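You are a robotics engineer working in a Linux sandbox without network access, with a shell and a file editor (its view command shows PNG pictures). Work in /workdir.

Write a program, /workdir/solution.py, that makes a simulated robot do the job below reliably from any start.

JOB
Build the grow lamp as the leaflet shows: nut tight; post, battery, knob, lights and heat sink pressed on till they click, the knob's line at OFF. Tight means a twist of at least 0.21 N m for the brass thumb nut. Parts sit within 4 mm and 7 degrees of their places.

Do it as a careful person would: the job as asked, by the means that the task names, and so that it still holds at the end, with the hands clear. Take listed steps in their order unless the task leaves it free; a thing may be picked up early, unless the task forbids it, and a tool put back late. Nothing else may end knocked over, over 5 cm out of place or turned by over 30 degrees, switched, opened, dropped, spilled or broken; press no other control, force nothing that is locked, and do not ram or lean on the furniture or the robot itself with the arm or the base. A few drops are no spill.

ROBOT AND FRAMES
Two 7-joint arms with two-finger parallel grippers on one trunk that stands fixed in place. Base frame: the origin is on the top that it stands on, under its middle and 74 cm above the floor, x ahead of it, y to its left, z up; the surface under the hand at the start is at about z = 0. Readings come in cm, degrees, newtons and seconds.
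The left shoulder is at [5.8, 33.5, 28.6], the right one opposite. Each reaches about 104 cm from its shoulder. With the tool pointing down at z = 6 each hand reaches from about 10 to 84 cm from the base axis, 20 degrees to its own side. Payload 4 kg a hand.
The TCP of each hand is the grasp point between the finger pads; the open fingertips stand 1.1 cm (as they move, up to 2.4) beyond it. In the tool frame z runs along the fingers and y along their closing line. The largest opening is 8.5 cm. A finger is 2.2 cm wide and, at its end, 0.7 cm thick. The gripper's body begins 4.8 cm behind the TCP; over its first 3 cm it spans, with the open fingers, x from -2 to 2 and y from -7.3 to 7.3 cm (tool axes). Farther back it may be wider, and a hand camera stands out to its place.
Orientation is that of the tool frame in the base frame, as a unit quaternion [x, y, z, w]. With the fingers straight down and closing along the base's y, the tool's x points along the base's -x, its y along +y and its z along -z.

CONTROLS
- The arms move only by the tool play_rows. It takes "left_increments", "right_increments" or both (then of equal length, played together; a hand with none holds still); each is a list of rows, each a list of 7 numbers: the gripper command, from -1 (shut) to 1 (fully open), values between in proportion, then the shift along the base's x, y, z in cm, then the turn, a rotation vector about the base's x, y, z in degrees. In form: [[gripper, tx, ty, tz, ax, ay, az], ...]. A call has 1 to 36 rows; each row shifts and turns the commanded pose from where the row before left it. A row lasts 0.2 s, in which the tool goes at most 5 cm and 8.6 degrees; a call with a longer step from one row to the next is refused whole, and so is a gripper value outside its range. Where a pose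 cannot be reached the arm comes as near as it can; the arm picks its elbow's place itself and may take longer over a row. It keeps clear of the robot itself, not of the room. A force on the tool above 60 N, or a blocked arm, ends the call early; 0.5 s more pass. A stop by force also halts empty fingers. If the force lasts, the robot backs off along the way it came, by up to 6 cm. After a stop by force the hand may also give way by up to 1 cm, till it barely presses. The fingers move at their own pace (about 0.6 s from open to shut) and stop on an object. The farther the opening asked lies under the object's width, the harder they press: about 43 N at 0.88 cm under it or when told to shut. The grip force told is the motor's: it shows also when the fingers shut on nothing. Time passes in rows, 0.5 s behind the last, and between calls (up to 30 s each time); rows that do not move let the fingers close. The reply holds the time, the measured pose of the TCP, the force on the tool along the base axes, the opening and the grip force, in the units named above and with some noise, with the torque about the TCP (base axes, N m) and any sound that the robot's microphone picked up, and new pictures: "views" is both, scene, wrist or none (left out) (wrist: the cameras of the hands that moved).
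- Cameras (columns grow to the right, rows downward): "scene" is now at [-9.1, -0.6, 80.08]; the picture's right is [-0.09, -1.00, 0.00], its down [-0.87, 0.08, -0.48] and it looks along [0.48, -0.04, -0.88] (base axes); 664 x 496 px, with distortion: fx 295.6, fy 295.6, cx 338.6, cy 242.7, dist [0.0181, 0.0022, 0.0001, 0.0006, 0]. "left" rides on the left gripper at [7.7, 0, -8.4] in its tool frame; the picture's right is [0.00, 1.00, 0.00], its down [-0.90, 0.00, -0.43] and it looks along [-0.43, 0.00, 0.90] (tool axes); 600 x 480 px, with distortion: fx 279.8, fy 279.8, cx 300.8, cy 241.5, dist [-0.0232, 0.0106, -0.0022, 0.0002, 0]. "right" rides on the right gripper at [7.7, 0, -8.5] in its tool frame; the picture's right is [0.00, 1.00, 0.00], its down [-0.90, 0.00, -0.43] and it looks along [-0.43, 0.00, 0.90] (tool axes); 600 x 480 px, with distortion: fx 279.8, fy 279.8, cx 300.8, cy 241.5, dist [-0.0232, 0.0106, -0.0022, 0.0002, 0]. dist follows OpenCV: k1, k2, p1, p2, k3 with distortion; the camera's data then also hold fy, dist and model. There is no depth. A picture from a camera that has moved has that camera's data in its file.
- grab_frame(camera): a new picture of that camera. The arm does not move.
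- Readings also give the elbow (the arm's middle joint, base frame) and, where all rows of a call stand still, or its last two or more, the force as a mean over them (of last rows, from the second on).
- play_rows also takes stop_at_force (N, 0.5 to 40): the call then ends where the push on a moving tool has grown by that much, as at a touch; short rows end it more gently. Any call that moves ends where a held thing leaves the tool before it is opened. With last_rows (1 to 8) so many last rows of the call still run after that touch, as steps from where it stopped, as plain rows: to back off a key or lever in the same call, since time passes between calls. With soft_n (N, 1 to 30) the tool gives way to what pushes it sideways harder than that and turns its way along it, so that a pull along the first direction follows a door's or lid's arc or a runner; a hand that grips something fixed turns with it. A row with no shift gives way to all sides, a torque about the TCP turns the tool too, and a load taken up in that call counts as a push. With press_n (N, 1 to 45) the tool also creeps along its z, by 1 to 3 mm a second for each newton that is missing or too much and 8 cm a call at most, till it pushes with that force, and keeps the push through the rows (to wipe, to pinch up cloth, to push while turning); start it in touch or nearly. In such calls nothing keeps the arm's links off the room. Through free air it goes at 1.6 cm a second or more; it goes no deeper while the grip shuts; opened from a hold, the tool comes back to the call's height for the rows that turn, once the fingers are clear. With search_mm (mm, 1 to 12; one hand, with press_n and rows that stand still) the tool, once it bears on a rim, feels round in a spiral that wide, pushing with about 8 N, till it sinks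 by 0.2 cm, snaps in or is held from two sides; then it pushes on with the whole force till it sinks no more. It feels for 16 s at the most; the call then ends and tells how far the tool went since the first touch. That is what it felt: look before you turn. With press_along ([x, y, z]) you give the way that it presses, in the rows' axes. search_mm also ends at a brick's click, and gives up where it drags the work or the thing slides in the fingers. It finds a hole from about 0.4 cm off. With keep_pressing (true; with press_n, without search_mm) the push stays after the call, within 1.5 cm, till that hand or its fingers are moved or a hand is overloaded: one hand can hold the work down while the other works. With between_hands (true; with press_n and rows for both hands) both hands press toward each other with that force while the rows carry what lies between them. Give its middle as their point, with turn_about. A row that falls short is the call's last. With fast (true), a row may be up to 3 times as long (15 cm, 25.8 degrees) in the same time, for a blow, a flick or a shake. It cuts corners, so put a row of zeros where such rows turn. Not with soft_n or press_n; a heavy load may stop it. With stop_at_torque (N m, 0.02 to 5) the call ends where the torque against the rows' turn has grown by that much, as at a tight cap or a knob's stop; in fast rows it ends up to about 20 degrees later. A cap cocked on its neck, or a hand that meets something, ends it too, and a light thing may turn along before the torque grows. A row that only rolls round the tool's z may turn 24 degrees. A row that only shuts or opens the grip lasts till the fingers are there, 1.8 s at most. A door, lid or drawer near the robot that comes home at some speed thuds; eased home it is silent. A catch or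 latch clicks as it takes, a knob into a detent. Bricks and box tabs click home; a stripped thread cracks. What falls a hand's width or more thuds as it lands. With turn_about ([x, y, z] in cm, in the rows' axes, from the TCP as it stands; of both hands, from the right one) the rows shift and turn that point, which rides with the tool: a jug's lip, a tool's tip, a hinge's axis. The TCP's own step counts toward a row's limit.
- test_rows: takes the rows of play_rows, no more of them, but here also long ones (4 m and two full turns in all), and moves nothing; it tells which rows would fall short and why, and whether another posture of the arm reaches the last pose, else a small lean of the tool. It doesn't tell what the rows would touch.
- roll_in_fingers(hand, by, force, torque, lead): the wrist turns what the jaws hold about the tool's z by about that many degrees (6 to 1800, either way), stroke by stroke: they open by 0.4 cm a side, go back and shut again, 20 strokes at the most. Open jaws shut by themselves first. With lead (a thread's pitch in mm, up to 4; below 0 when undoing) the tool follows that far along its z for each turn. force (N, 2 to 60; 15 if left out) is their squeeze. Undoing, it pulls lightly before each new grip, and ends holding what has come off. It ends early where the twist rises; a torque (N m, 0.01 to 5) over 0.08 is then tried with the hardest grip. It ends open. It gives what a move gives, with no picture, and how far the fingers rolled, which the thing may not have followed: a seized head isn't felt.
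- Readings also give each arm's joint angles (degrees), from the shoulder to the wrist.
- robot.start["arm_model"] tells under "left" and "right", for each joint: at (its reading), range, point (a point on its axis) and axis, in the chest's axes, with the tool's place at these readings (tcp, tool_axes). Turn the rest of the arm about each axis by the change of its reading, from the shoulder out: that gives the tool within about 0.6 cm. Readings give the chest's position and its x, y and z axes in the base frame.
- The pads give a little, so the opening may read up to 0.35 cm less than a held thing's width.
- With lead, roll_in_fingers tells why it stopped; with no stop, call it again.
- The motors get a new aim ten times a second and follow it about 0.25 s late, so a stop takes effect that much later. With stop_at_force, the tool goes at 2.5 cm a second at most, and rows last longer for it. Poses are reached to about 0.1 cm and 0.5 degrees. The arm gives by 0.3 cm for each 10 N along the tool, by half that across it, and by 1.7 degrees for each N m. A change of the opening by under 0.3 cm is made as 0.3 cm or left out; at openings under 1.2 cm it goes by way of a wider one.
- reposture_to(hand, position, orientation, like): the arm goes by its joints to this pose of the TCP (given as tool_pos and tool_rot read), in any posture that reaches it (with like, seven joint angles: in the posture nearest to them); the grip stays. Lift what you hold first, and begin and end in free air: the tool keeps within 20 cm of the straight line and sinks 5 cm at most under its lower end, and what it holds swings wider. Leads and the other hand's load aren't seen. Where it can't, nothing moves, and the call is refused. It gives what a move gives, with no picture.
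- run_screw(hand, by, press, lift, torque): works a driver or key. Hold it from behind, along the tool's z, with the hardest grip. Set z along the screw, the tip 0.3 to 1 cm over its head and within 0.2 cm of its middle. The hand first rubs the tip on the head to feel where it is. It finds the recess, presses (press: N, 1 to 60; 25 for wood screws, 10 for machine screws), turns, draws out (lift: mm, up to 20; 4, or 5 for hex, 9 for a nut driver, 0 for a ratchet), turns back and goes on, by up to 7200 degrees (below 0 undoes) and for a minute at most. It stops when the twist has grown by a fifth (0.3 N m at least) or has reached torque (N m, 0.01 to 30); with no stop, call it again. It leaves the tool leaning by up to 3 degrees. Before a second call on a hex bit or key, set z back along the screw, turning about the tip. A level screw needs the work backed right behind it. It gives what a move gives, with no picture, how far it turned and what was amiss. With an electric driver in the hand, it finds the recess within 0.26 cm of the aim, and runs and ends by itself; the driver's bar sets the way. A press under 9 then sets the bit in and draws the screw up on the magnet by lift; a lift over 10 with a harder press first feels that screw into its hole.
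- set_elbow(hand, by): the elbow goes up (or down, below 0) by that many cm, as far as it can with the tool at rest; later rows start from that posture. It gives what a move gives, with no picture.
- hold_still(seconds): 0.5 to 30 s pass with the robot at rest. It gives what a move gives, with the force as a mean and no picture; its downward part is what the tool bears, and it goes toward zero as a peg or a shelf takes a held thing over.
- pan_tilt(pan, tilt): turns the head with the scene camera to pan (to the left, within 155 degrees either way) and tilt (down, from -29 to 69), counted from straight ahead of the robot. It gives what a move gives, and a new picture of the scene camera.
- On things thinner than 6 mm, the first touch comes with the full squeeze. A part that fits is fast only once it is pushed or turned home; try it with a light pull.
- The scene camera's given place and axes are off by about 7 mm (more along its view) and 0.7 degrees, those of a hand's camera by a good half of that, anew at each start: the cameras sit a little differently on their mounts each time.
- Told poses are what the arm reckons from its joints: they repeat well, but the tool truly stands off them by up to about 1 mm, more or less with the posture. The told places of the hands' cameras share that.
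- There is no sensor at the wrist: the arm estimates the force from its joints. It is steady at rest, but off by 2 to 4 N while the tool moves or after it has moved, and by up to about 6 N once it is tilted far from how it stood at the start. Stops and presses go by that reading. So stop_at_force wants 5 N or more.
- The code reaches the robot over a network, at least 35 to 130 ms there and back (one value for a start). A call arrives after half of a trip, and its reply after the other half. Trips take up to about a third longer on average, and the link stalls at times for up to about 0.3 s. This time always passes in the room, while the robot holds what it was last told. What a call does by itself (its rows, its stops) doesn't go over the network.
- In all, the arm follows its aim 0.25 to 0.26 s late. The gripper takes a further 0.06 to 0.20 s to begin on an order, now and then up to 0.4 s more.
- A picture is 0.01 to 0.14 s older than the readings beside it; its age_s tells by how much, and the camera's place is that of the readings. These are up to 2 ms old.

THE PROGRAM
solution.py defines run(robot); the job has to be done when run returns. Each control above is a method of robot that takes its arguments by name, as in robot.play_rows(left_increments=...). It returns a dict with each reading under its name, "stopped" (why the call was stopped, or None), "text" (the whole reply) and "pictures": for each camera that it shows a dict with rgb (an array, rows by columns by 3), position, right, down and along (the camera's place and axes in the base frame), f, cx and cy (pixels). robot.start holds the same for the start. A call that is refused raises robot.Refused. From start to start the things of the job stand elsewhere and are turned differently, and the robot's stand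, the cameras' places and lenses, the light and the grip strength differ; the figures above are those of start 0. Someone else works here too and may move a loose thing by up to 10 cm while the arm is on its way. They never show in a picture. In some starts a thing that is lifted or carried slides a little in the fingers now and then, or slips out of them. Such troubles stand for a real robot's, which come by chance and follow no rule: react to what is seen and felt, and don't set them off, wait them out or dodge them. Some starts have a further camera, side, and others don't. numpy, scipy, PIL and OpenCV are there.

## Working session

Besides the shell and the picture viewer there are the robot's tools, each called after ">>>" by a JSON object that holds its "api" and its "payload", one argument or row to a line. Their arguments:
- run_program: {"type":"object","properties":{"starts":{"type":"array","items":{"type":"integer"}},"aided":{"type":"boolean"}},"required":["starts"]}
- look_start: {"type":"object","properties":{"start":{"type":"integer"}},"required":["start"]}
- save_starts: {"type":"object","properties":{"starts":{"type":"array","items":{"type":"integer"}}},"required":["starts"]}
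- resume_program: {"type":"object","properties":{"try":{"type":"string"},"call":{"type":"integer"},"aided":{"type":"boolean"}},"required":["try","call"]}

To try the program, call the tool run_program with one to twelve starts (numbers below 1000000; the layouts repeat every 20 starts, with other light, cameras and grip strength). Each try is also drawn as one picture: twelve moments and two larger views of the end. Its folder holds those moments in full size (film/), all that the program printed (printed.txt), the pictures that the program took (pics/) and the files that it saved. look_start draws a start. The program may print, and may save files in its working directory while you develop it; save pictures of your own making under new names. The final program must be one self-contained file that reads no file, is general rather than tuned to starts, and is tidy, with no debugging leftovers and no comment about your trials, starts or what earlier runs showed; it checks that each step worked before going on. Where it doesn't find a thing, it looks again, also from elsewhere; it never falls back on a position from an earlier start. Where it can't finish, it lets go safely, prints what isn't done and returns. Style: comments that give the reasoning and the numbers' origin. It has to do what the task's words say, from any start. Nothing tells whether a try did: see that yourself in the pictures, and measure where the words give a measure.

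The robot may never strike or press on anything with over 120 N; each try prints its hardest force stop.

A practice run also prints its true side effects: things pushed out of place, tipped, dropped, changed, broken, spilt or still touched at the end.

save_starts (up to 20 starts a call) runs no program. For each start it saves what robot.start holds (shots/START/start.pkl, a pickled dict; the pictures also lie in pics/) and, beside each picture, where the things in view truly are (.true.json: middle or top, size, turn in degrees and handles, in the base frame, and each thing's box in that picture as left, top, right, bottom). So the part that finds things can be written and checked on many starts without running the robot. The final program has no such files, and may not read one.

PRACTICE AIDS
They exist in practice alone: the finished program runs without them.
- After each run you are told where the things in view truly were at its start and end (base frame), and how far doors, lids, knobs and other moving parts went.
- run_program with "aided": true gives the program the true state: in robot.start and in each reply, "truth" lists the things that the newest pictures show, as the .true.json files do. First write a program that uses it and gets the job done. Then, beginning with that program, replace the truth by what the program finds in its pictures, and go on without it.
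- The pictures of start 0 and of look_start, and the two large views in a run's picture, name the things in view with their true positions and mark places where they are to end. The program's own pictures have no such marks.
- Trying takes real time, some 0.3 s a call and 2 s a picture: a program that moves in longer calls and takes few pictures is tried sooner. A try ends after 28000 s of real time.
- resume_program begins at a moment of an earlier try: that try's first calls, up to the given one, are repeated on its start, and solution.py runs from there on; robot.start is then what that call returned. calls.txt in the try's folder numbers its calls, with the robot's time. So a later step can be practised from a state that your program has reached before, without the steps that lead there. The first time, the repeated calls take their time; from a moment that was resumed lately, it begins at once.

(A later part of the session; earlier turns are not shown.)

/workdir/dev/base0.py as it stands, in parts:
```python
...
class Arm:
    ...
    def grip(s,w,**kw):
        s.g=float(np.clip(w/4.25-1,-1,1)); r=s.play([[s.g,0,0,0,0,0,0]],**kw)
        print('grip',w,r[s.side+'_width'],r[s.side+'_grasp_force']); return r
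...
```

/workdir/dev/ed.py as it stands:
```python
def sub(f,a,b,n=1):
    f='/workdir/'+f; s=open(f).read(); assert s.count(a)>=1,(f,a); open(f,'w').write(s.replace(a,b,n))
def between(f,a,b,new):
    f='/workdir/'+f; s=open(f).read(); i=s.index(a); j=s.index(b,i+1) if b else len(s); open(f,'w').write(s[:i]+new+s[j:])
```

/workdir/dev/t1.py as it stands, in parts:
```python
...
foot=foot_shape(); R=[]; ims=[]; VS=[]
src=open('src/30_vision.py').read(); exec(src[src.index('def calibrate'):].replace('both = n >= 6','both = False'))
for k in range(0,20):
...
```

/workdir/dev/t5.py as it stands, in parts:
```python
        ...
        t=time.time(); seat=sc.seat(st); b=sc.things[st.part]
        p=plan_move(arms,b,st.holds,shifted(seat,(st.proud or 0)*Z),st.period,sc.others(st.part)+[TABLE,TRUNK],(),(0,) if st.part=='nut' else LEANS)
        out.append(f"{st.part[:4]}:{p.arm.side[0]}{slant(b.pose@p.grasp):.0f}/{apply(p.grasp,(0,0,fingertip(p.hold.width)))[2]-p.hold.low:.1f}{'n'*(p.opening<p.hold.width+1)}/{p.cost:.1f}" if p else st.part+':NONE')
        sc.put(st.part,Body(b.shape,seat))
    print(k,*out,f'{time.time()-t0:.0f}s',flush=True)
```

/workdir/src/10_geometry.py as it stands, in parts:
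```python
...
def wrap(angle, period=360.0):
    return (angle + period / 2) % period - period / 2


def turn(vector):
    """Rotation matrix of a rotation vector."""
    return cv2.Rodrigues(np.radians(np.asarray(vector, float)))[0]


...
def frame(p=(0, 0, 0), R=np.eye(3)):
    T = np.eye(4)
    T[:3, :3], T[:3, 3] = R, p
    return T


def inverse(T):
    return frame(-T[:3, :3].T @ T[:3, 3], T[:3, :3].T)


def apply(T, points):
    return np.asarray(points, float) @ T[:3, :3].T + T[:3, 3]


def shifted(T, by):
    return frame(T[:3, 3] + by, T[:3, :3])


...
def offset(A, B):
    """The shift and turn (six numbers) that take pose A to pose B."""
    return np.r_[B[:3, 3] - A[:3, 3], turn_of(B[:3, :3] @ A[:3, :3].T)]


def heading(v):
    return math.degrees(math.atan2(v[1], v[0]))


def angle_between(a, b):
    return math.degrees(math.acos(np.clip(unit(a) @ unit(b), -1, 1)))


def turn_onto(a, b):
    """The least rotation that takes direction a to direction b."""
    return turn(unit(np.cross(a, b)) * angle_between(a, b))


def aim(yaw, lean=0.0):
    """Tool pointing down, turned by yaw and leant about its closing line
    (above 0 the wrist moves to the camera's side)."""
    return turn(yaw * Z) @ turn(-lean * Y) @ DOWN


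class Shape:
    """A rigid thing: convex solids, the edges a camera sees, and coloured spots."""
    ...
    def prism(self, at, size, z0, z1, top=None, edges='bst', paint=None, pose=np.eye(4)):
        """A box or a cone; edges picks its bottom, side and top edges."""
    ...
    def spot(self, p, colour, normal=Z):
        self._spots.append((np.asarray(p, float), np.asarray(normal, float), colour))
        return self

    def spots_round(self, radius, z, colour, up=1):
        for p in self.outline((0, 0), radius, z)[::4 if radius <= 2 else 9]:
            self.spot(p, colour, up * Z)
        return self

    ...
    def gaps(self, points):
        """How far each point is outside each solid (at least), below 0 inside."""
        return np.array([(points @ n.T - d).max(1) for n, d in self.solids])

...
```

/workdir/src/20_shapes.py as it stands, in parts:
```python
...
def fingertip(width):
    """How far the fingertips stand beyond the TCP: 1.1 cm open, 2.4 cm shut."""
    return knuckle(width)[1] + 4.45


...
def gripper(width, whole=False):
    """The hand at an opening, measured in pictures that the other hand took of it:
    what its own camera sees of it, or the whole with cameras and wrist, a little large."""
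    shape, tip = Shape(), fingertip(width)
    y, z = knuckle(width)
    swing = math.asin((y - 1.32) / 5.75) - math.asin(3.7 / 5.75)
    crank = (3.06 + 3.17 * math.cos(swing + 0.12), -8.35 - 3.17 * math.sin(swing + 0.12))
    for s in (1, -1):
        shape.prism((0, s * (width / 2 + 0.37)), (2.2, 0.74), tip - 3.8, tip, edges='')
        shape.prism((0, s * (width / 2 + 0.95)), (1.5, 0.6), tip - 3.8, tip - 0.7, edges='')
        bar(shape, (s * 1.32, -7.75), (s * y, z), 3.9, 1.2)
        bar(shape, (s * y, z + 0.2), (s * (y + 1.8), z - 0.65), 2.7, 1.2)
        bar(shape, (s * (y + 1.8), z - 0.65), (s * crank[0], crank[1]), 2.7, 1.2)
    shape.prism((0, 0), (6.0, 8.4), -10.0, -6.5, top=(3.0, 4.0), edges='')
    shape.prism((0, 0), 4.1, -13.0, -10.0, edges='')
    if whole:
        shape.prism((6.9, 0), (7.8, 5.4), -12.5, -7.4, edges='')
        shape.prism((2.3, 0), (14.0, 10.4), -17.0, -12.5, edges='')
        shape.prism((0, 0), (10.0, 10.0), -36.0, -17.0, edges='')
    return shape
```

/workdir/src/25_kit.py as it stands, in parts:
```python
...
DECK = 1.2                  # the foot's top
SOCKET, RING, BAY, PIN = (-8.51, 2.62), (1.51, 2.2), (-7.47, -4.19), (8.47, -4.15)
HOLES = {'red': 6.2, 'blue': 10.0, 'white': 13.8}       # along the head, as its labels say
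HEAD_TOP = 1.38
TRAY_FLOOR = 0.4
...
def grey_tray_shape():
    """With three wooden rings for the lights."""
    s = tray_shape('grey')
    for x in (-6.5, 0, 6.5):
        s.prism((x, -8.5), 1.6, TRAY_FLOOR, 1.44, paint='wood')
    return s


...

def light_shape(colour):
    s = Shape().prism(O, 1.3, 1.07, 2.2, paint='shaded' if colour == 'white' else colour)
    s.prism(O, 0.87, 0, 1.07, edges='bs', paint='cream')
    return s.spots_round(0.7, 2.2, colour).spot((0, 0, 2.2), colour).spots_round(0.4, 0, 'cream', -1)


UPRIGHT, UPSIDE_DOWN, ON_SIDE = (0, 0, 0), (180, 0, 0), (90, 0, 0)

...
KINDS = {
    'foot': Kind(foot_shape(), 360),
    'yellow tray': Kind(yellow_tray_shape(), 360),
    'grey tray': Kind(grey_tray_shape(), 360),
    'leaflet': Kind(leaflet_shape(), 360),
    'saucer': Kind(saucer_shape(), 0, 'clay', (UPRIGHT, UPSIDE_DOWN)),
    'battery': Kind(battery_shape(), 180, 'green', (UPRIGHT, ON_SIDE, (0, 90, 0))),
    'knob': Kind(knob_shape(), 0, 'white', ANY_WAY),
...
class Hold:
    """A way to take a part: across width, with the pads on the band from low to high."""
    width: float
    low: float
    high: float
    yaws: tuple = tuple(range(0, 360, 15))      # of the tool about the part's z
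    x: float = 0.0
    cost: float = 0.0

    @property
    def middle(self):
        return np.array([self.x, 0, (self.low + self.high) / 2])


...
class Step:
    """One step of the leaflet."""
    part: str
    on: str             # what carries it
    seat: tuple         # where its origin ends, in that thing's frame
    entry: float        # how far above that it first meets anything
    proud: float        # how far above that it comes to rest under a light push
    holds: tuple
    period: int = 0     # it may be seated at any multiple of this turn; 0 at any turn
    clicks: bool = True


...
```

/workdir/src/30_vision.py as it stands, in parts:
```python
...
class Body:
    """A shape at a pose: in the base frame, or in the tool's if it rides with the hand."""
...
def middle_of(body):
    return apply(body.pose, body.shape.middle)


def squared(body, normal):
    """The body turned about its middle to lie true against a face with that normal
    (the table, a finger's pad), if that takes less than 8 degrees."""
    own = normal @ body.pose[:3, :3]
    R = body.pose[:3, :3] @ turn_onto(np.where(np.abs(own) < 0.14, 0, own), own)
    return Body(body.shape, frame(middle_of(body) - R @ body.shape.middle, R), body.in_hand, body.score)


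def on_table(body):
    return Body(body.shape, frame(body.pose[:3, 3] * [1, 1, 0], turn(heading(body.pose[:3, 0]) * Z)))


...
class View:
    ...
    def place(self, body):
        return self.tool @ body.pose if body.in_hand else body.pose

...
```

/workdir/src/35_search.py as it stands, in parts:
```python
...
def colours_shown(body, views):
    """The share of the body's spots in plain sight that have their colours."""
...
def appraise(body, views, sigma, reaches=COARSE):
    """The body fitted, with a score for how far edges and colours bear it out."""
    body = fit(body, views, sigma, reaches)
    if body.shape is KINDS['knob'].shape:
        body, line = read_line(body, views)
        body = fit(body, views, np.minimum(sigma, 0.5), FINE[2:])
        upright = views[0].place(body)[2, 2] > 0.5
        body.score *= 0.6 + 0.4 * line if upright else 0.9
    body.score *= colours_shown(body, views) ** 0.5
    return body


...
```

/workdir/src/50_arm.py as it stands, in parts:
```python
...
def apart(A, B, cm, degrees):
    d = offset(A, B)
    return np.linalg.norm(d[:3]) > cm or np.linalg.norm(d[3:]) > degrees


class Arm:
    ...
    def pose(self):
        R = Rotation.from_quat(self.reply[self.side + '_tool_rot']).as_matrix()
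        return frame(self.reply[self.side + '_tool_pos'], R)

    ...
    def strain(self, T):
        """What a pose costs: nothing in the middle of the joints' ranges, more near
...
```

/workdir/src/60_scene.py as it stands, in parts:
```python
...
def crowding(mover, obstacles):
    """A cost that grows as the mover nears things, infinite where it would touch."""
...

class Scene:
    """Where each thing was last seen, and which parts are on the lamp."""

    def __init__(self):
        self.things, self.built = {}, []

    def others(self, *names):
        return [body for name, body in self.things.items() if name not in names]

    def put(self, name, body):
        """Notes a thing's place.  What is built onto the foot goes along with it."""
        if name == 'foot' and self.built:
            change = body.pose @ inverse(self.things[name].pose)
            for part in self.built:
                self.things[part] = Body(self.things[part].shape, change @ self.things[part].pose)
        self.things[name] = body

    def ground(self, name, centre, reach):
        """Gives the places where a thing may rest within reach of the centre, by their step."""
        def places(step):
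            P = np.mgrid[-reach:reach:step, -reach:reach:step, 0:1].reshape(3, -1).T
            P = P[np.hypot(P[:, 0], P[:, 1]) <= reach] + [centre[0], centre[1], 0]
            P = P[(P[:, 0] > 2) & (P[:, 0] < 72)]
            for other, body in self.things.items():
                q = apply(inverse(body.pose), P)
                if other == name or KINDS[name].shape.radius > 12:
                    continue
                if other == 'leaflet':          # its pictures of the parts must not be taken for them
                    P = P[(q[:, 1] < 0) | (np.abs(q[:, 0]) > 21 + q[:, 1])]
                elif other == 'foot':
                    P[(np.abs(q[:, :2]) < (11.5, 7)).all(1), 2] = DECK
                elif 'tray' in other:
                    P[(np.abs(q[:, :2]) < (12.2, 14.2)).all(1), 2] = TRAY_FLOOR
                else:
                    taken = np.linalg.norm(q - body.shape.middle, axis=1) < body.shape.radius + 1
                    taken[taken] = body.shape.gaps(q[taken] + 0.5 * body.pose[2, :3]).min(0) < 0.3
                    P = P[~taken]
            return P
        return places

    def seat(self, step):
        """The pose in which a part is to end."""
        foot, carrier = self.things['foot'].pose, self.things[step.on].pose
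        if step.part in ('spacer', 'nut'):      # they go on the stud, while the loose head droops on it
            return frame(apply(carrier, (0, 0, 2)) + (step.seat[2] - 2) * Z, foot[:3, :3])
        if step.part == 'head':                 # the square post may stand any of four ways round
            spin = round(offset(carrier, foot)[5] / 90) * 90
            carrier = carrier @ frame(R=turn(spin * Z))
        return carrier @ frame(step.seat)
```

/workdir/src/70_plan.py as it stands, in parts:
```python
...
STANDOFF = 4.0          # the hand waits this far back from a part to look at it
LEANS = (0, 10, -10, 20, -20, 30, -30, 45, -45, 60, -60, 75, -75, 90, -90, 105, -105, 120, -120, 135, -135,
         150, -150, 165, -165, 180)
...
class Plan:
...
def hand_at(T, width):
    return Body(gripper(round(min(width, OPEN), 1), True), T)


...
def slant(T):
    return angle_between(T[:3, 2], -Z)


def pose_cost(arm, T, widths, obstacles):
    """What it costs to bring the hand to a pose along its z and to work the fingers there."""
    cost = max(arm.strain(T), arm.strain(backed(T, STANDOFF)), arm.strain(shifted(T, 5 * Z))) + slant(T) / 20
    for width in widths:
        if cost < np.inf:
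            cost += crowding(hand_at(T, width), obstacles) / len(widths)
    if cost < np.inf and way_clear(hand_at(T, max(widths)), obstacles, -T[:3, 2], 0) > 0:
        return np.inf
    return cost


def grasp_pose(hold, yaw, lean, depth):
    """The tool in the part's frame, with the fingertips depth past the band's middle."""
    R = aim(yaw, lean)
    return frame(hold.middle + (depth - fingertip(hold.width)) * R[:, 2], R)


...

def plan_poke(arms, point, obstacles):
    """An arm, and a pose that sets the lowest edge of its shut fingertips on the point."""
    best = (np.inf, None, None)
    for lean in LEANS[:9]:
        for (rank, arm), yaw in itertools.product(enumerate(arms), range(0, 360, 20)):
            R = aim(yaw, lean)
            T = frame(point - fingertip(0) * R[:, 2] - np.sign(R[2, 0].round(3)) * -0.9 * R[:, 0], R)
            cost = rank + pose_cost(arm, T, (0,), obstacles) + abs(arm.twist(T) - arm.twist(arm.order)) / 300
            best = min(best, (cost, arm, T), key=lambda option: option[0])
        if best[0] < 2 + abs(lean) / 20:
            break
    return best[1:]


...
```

```bash
cd /workdir/dev && cp -r ../src ../src_ctx4 && python3 - <<'E'
from ed import *
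# hand model
between('src/20_shapes.py',"    if whole:\n","    return shape\n",
"""    if whole:
        shape.prism((6.9, 0), (7.8, 4.6), -12.5, -7.5, edges='')        # the camera
        shape.prism((-4.4, 0), (2.8, 4.0), -12.5, -7.8, edges='')       # the cable's plug
        shape.prism((2.4, 0), (13.6, 10.4), -17.5, -13.0, edges='')
        shape.prism((0, 0), (10.0, 10.0), -36.0, -17.5, edges='')
""")
# kit
between('src/25_kit.py',"def light_shape","UPRIGHT, UPSIDE_DOWN",
"""def light_shape(colour):
    s = Shape().prism(O, 1.3, 1.0, 2.2, paint='shaded' if colour == 'white' else colour)
    s.prism(O, 0.88, 0.3, 1.0, edges='s', paint='cream').prism(O, 0.58, 0, 0.3, 0.88, edges='bs')
    return s.spots_round(0.7, 2.2, colour).spot((0, 0, 2.2), colour).spots_round(0.3, 0, 'cream', -1)


""")
sub('src/25_kit.py',"UPRIGHT, UPSIDE_DOWN, ON_SIDE = (0, 0, 0), (180, 0, 0), (90, 0, 0)","UPRIGHT, UPSIDE_DOWN, ON_SIDE, ON_END = (0, 0, 0), (180, 0, 0), (90, 0, 0), (0, 90, 0)")
sub('src/25_kit.py',"(UPRIGHT, ON_SIDE, (0, 90, 0))","(UPRIGHT, ON_SIDE, ON_END)")
sub('src/25_kit.py',"TRAY_FLOOR, 1.44, paint","TRAY_FLOOR, 1.4, paint")
sub('src/25_kit.py',"    yaws: tuple = tuple(range(0, 360, 15))      # of the tool about the part's z\n","    yaws: tuple = (0,)      # of the tool about the part's z, besides those that symmetry gives\n")
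between('src/25_kit.py',"    entry: float ",None,
"""    entry: float        # how far above that it first meets anything,
    lodged: float       # below what height it has found its way in,
    proud: float        # and at what height it rests under a light push
    holds: tuple
    period: int = 0     # it may be seated at any multiple of this turn; 0 at any turn
    clicks: bool = True

    @property
    def spins(self):
        return [frame(R=turn(angle * Z)) for angle in range(0, 360, self.period or 15)]


STEPS = (
    Step('saucer', 'foot', (*RING, DECK), 0.3, 0.22, 0, (Hold(7.8, 0.7, 2.0),), clicks=False),
    Step('battery', 'foot', (*BAY, DECK), 0.8, 0.35, 0.1, (Hold(2.8, 1.1, 2.8), Hold(5.0, 1.1, 2.8, (90,), cost=0.5)), 180),
    Step('knob', 'foot', (*PIN, DECK), 1.0, 0.55, 0.2, (Hold(2.8, 0.35, 1.6, tuple(range(0, 360, 15))),), 360),
    Step('post', 'foot', (*SOCKET, DECK), 3.4, 0.7, 0.15, (Hold(1.2, 12.6, 14.35), Hold(1.8, 8.5, 11.0, cost=2)), 90),
    Step('head', 'post', (0, 0, 12.5), 4.1, 1.2, 0,
         (Hold(2.7, 0.35, 2.0, (0, 180)), Hold(4.8, 0.2, 1.38, (0, 180), 7.4, 1.5)), 360, clicks=False),
    Step('spacer', 'head', (0, 0, 2.0), 2.1, 1.4, 0, (Hold(2.2, 0.15, 0.8),), clicks=False),
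    Step('nut', 'head', (0, 0, 2.8), 1.3, 1.08, 0.8, (Hold(3.0, 0.4, 1.4),), clicks=False),
    *(Step(colour + ' light', 'head', (x, 0, HEAD_TOP - 1.0), 1.0, 0.68, 0.4, (Hold(2.6, 1.15, 2.2),))
      for colour, x in HOLES.items()),
    Step('heat sink', 'head', (10, 0, HEAD_TOP), 1.15, 0.45, 0.15, (Hold(4.7, 0.5, 2.4),), 180),
)
STEP_OF = {step.part: step for step in STEPS}
DROOP = 2.5         # degrees by which the head hangs on the post till the nut is tight
""")
# vision helpers
sub('src/30_vision.py',"def on_table(body):","""def flipped(body):
    \"\"\"The body in the same place, the other way up.\"\"\"
    R = body.pose[:3, :3] @ turn(UPSIDE_DOWN)
    return Body(body.shape, frame(middle_of(body) - R @ body.shape.middle, R), body.in_hand, body.score)


def on_table(body):""")
sub('src/35_search.py',"""    body.score *= colours_shown(body, views) ** 0.5
""","""    if body.shape is KINDS['nut'].shape and views[0].place(body)[2, 2] < -0.5:
        body.score *= 1.25      # an upright nut has no edge that an overturned one lacks
    body.score *= colours_shown(body, views) ** 0.5
""")
# scene
between('src/60_scene.py',"class Scene:",None,
'''class Scene:
    """Where each thing was last seen, and which parts are on the lamp."""

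    def __init__(self):
        self.things, self.built = {}, []

    def others(self, *names):
        return [body for name, body in self.things.items() if name not in names]

    def put(self, name, body):
        """Notes a thing's place.  What is built onto it goes along with it."""
        self.things[name] = body
        for part in self.built:
            if STEP_OF[part].on == name:
                self.put(part, Body(KINDS[part].shape, self.seat(STEP_OF[part])))

    def floor(self, points):
        """The height of the table, the tray or the foot under each point."""
        heights = np.zeros(len(points))
        for name, half, top in (('yellow tray', (12.2, 14.2), TRAY_FLOOR), ('grey tray', (12.2, 14.2), TRAY_FLOOR),
                                ('foot', (11.5, 7), DECK)):
            if name in self.things:
                heights[(np.abs(apply(inverse(self.things[name].pose), points)[:, :2]) < half).all(1)] = top
        return heights

    def ground(self, name, centre, reach):
        """Gives the places where a thing may rest within reach of the centre, by their step."""
        def places(step):
            P = np.mgrid[-reach:reach:step, -reach:reach:step, 0:1].reshape(3, -1).T
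            P = P[np.hypot(P[:, 0], P[:, 1]) <= reach] + [centre[0], centre[1], 0]
            P = P[(P[:, 0] > 2) & (P[:, 0] < 72)]
            if name not in STEP_OF:
                return P
            P[:, 2] = self.floor(P)
            for other, body in self.things.items():
                q = apply(inverse(body.pose), P)
                if other == 'leaflet':          # its pictures of the parts must not be taken for them
                    P = P[(q[:, 1] < 0) | (np.abs(q[:, 0]) > 21 + q[:, 1])]
                elif other in STEP_OF and other != name:
                    taken = np.linalg.norm(q - body.shape.middle, axis=1) < body.shape.radius + 1
                    taken[taken] = body.shape.gaps(q[taken] + 0.5 * body.pose[2, :3]).min(0) < 0.3
                    P = P[~taken]
            return P
        return places

    def rested(self, name):
        """A thing where it was last seen, but at the height and tilt that its support
        gives it, as a camera tells these worst."""
        body = self.things[name]
        if name not in STEP_OF:
            return on_table(body)
        seat = self.seat(STEP_OF[name])
        if name in self.built or self.seated(name, 0.4):
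            if name == 'head' and 'nut' not in self.built:
                seat = seat @ frame(0.05 * Z, turn(DROOP * Y))
            R = turn_onto(body.pose[:3, 2], seat[:3, 2]) @ body.pose[:3, :3]
            return Body(body.shape, frame((*body.pose[:2, 3], seat[2, 3]), R))
        body = squared(body, Z)
        gap = apply(body.pose, body.shape.corners)[:, 2].min() - self.floor(middle_of(body)[None])[0]
        return Body(body.shape, shifted(body.pose, -gap * (abs(gap) < 0.45) * Z))

    def seat(self, step):
        """The pose in which a part is to end."""
        carrier = self.things[step.on].pose
        yaw = heading((carrier if step.on == 'head' else self.things['foot'].pose)[:3, 0])
        height = {'foot': 0, 'post': DECK, 'head': DECK + STEP_OF['head'].seat[2]}[step.on]
        # The stud and the collar on it stay plumb, however the head may hang.
        above = apply(carrier, (0, 0, step.seat[2] if step.on == 'post' else 1.0 * (step.on == 'head')))
        return frame((*above[:2], height), turn(yaw * Z)) @ frame(step.seat)

    def misfit(self, name):
        """How far a part is from its seat: sideways, upward, in tilt and in heading."""
        step, T = STEP_OF[name], self.things[name].pose
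        d = offset(self.seat(step), T)
        return math.hypot(d[0], d[1]), d[2], angle_between(T[:3, 2], Z), wrap(d[5], step.period) if step.period else 0

    def seated(self, name, height):
        """Whether a part stands in its seat, proud of it by no more than height."""
        if STEP_OF[name].on not in ['foot'] + self.built:
            return False
        aside, up, tilt, _ = self.misfit(name)
        return aside < 0.45 and up < height and tilt < 7
''')
sub('src/60_scene.py',"""        seat = self.seat(STEP_OF[name])
        if name in self.built or self.seated(name, 0.4):
""","""        if name in self.built or self.seated(name, 0.4):
            seat = self.seat(STEP_OF[name])
""")
# planner
between('src/70_plan.py',"def grasp_pose","def plan_poke",
'''def grasp_pose(hold, yaw, lean, depth, side):
    """The tool in the part's frame, with the fingertips depth past the band's middle
    and side beside it."""
    R = aim(yaw, lean)
    return frame(hold.middle + (depth - fingertip(hold.width)) * R[:, 2] + side * R[:, 0], R)


def bites(hold, lean):
    """The depths and side shifts at which the pads may take a band, each with a cost for
    the share of it that isn't well inside them.  A leaning finger has a low corner, which
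    the shift brings over a flat part."""
    half, (slope, _, rise) = (hold.high - hold.low) / 2, aim(0, lean)[2]
    band = np.linspace(-half, half, 9)
    for depth in np.arange(half * abs(rise) + 0.6 * abs(slope), -0.25, -max(0.15, half / 5)):
        for side in (0, 0.55, -0.55) if 0.4 < abs(slope) < 0.9 else (0,):
            inside = np.minimum(1.1 - np.abs(band * slope - side), depth - band * rise)
            yield depth, side, 2.6 * np.clip(1 - inside / 0.3, 0, 1).mean() + abs(side) / 2


def plan_move(arms, step, part, goals, obstacles, failed=(), leans=LEANS):
    """The best way to take a part and bring it to one of the goals, or None if no arm can
    do it in one grip.  Grips like the failed ones (an arm and a tool's pose each) count as worse."""
    styles, spins = [], step.spins
    for hold, lean in itertools.product(step.holds, leans):
        for yaw in hold.yaws:
            turned = frame(R=aim(yaw, lean))
            here = min(slant(part.pose @ spin @ turned) for spin in spins)
            there = min(slant(goal @ turned) for goal in goals)
            for depth, side, cost in bites(hold, lean) if max(here, there) < STEEPEST else ():
                styles.append((hold.cost + cost + (here + there) / 20, hold.cost + cost, hold,
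                               grasp_pose(hold, yaw, lean, depth, side)))
    best = Plan(None, None, None, 0, None, np.inf)
    for least, cost, hold, grasp in sorted(styles, key=lambda style: style[0]):
        if least + 0.7 > best.cost:         # the floor's nearness alone costs about that
            break
        if crowding(hand_at(grasp, hold.width + 0.7), [Body(part.shape, np.eye(4))]) == np.inf:
            continue
        for arm in arms:
            placing, k = min((pose_cost(arm, goal @ grasp, (hold.width, hold.width + 1.2), obstacles), k)
                             for k, goal in enumerate(goals))
            for spin, (room, tight) in itertools.product(spins, ((1.8, 0), (0.9, 0.5))):
                T = part.pose @ spin @ grasp
                doubt = sum(1.5 for other, P in failed if other is arm and not apart(P, T, 3, 40))
                total = cost + doubt + tight + placing
                if total < best.cost:
                    total += pose_cost(arm, T, (hold.width, hold.width + room), obstacles)
                if total < best.cost:
                    best = Plan(arm, hold, spin @ grasp, hold.width + room, goals[k] @ inverse(spin), total)
    return best if best.arm else None


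''')
sub('src/70_plan.py','''    cost = max(arm.strain(T), arm.strain(backed''','''    if slant(T) > STEEPEST:
        return np.inf
    cost = max(arm.strain(T), arm.strain(backed''')
sub('src/70_plan.py',"LEANS = (0,","STEEPEST = 62           # at a greater slant the hand's body meets the table\nLEANS = (0,")
sub('dev/t5.py',"p=plan_move(arms,b,st.holds,shifted(seat,(st.proud or 0)*Z),st.period,sc.others","p=plan_move(arms,st,b,[shifted(seat,st.proud*Z)@s for s in st.spins],sc.others")
sub('dev/t5.py',"sc.put(st.part,Body(b.shape,seat))","sc.put(st.part,Body(b.shape,seat)); sc.built.append(st.part)")
E
cd /workdir && (python3 dev/t5.py 0 1 2 3 4 5 6 7 8 9 > view/a.txt & python3 dev/t5.py 10 11 12 13 14 15 16 17 18 19 > view/b.txt; wait; cat view/a.txt view/b.txt)
```

```text
0 sauc:l0/0.0/1.1 batt:r0/0.0/0.8 knob:r0/0.0/1.4 post:r0/0.0/0.4 head:l0/0.0/1.0 spac:r0/-0.0/2.5 nut:r0/-0.0/0.8 red :l0/0.0/1.4 blue:l0/0.0/1.7 whit:l10/0.2/3.2 heat:l0/0.0/0.9 14s
1 sauc:l0/0.0/1.1 batt:r0/0.0/0.8 knob:r0/0.0/1.2 post:r0/0.0/0.4 head:r0/0.0/1.1 spac:r0/-0.0/2.5 nut:r0/-0.0/0.8 red :l0/0.0/1.5 blue:l0/0.0/1.7 whit:l10/-0.1/3.1 heat:l0/0.0/1.1 13s
2 sauc:l0/0.0/0.9 batt:r0/0.0/0.8 knob:r0/0.0/1.1 post:r0/0.0/0.4 head:r0/0.0/1.2 spac:r0/-0.0/2.0 nut:r0/-0.0/0.8 red :l0/0.0/1.3 blue:l0/0.0/2.0 whit:r0/0.0/2.0 heat:r0/0.0/1.4 9s
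3 sauc:l0/0.0/1.1 batt:r0/0.0/0.8 knob:r0/0.0/1.2 post:r0/0.0/0.4 head:r0/0.0/1.1 spac:r0/-0.0/2.5 nut:r0/-0.0/0.8 red :l0/0.0/1.5 blue:l0/0.0/1.7 whit:r20/0.0/3.7 heat:l0/0.0/0.8 17s
4 sauc:l0/0.0/1.1 batt:r0/0.0/0.8 knob:r0/0.0/1.2 post:r0/0.0/0.4 head:l0/0.0/1.0 spac:r0/-0.0/2.5 nut:r0/-0.0/0.8 red light:NONE blue:l0/0.0/1.7 whit:l10/0.2/3.1 heat:l10/-0.1/1.8 29s
5 sauc:l0/0.0/0.9 batt:r0/0.0/0.8 knob:l0/0.0/1.7 post:l0/0.0/0.4 head:r0/0.0/1.0 spac:r10/0.2/3.9 nut:r0/-0.0/1.0 red :l0/0.0/1.5 blue:l0/0.0/1.2 whit:r0/0.0/2.2 heat:l0/0.0/0.7 13s
6 sauc:l0/0.0/1.2 batt:r0/0.0/1.3 knob:r0/0.0/1.1 post:r0/0.0/0.4 head:l0/0.0/1.0 spac:r10/0.2/3.7 nut:r0/-0.0/1.3 red :l0/0.0/1.3 blue:l10/-0.1/3.0 whit:r10/-0.1/2.0 heat:l0/0.0/0.8 16s
7 sauc:l0/0.0/1.3 batt:r0/0.0/0.8 knob:r0/0.0/1.1 post:r0/0.0/0.4 head:l0/0.0/1.0 spac:r10/0.2/3.7 nut:r0/-0.0/0.8 red :l0/0.0/1.2 blue:l0/0.0/1.7 whit:l10/-0.1/3.0 heat:l0/0.0/0.8 14s
8 sauc:l0/0.0/0.9 batt:r0/0.0/0.8 knob:l0/0.0/1.7 post:l0/0.0/0.4 head:r0/0.0/1.0 spac:r10/0.2/4.0 nut:r0/-0.0/1.1 red :l0/0.0/1.1 blue:l0/0.0/1.2 whit:r0/0.0/2.0 heat:l0/0.0/0.7 13s
9 sauc:l0/0.0/1.2 batt:r0/0.0/0.8 knob:r0/0.0/1.2 post:r0/0.0/0.4 head:l0/0.0/1.0 spac:r0/-0.0/2.7 nut:r0/-0.0/0.9 red :l0/0.0/1.3 blue:l0/0.0/1.7 whit:r10/0.1/3.3 heat:l0/0.0/0.8 13s
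10 sauc:r0/0.0/0.9 batt:l0/0.0/0.9 knob:r0/0.0/1.1 post:r0/0.0/0.4 head:r0/0.0/1.0 spac:r0/-0.0/2.0 nut:r0/-0.0/0.8 red :r10/0.1/2.7 blue:r0/0.0/2.4 whit:r0/0.0/1.8 heat:r0/0.0/1.0 16s
11 sauc:l0/0.0/1.2 batt:r0/0.0/0.8 knob:r0/0.0/1.1 post:r0/0.0/0.4 head:l0/0.0/1.1 spac:r10/0.2/3.6 nut:r0/-0.0/1.0 red :l0/0.0/1.3 blue:l0/0.0/1.6 whit:r10/-0.1/1.9 heat:l0/0.0/1.1 11s
12 sauc:l0/0.0/0.9 batt:r0/0.0/0.8 knob:l0/0.0/1.5 post:l0/0.0/0.4 head:r0/0.0/1.0 spac:r10/0.2/3.8 nut:r0/-0.0/0.9 red :l0/0.0/1.3 blue:l0/0.0/1.2 whit:r10/-0.1/1.8 heat:l0/0.0/0.7 10s
13 sauc:r0/0.0/1.0 batt:r0/0.0/0.8 knob:r0/0.0/1.0 post:r0/0.0/0.4 head:r0/0.0/1.2 spac:r0/-0.0/2.2 nut:r0/-0.0/0.8 red :l0/0.0/1.7 blue:l0/0.3/2.3 whit:r20/0.2/4.0 heat:l10/-0.1/1.8 20s
14 sauc:r0/0.0/0.9 batt:r0/0.0/1.9 knob:r0/0.0/1.1 post:r0/0.0/0.4 head:r0/0.0/1.3 spac:r0/-0.0/2.7 nut:r0/-0.0/1.1 red :l0/0.0/1.2 blue:l0/0.3/2.3 whit:r0/0.0/1.0 heat:r10/-0.1/2.0 9s
15 sauc:l0/0.0/0.9 batt:r0/0.0/0.8 knob:l0/0.0/1.6 post:r0/0.0/0.4 head:r0/0.0/1.0 spac:r0/-0.0/2.0 nut:r0/-0.0/0.8 red :l0/0.0/1.4 blue:r10/-0.1/2.2 whit:l30/0.8/8.0 heat:r0/0.0/1.2 21s
16 sauc:r0/0.0/0.9 batt:r0/0.0/1.7 knob:r0/0.0/1.1 post:r0/0.0/0.4 head:r0/0.0/1.2 spac:r0/-0.0/2.3 nut:r0/-0.0/1.1 red :l0/0.0/1.7 blue:l0/0.3/2.3 whit:r10/-0.1/2.8 heat:l10/-0.1/1.8 12s
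17 sauc:l0/0.0/0.9 batt:r0/0.0/0.8 knob:l0/0.0/1.8 post:l0/0.0/0.4 head:r0/0.0/1.0 spac:r10/0.2/3.7 nut:r0/-0.0/0.8 red :l0/0.0/1.3 blue:l0/0.0/1.2 whit:r10/-0.1/2.9 heat:l0/0.0/0.7 16s
18 sauc:l0/0.0/1.2 batt:r0/0.0/0.8 knob:r0/0.0/1.3 post:r0/0.0/0.4 head:r0/0.0/1.2 spac:r10/0.2/3.7 nut:r0/-0.0/1.2 red :l0/0.0/0.9 blue:l0/0.0/1.6 whit:r20/0.2/4.4 heat:l0/0.0/0.7 20s
19 sauc:l0/0.0/1.2 batt:r0/0.0/0.8 knob:r0/0.0/1.1 post:r0/0.0/0.4 head:l0/0.0/1.0 spac:r0/-0.0/2.7 nut:r0/-0.0/0.9 red :l0/0.0/0.9 blue:l0/0.0/1.7 whit:l10/-0.1/2.9 heat:l0/0.0/0.8 10s
```

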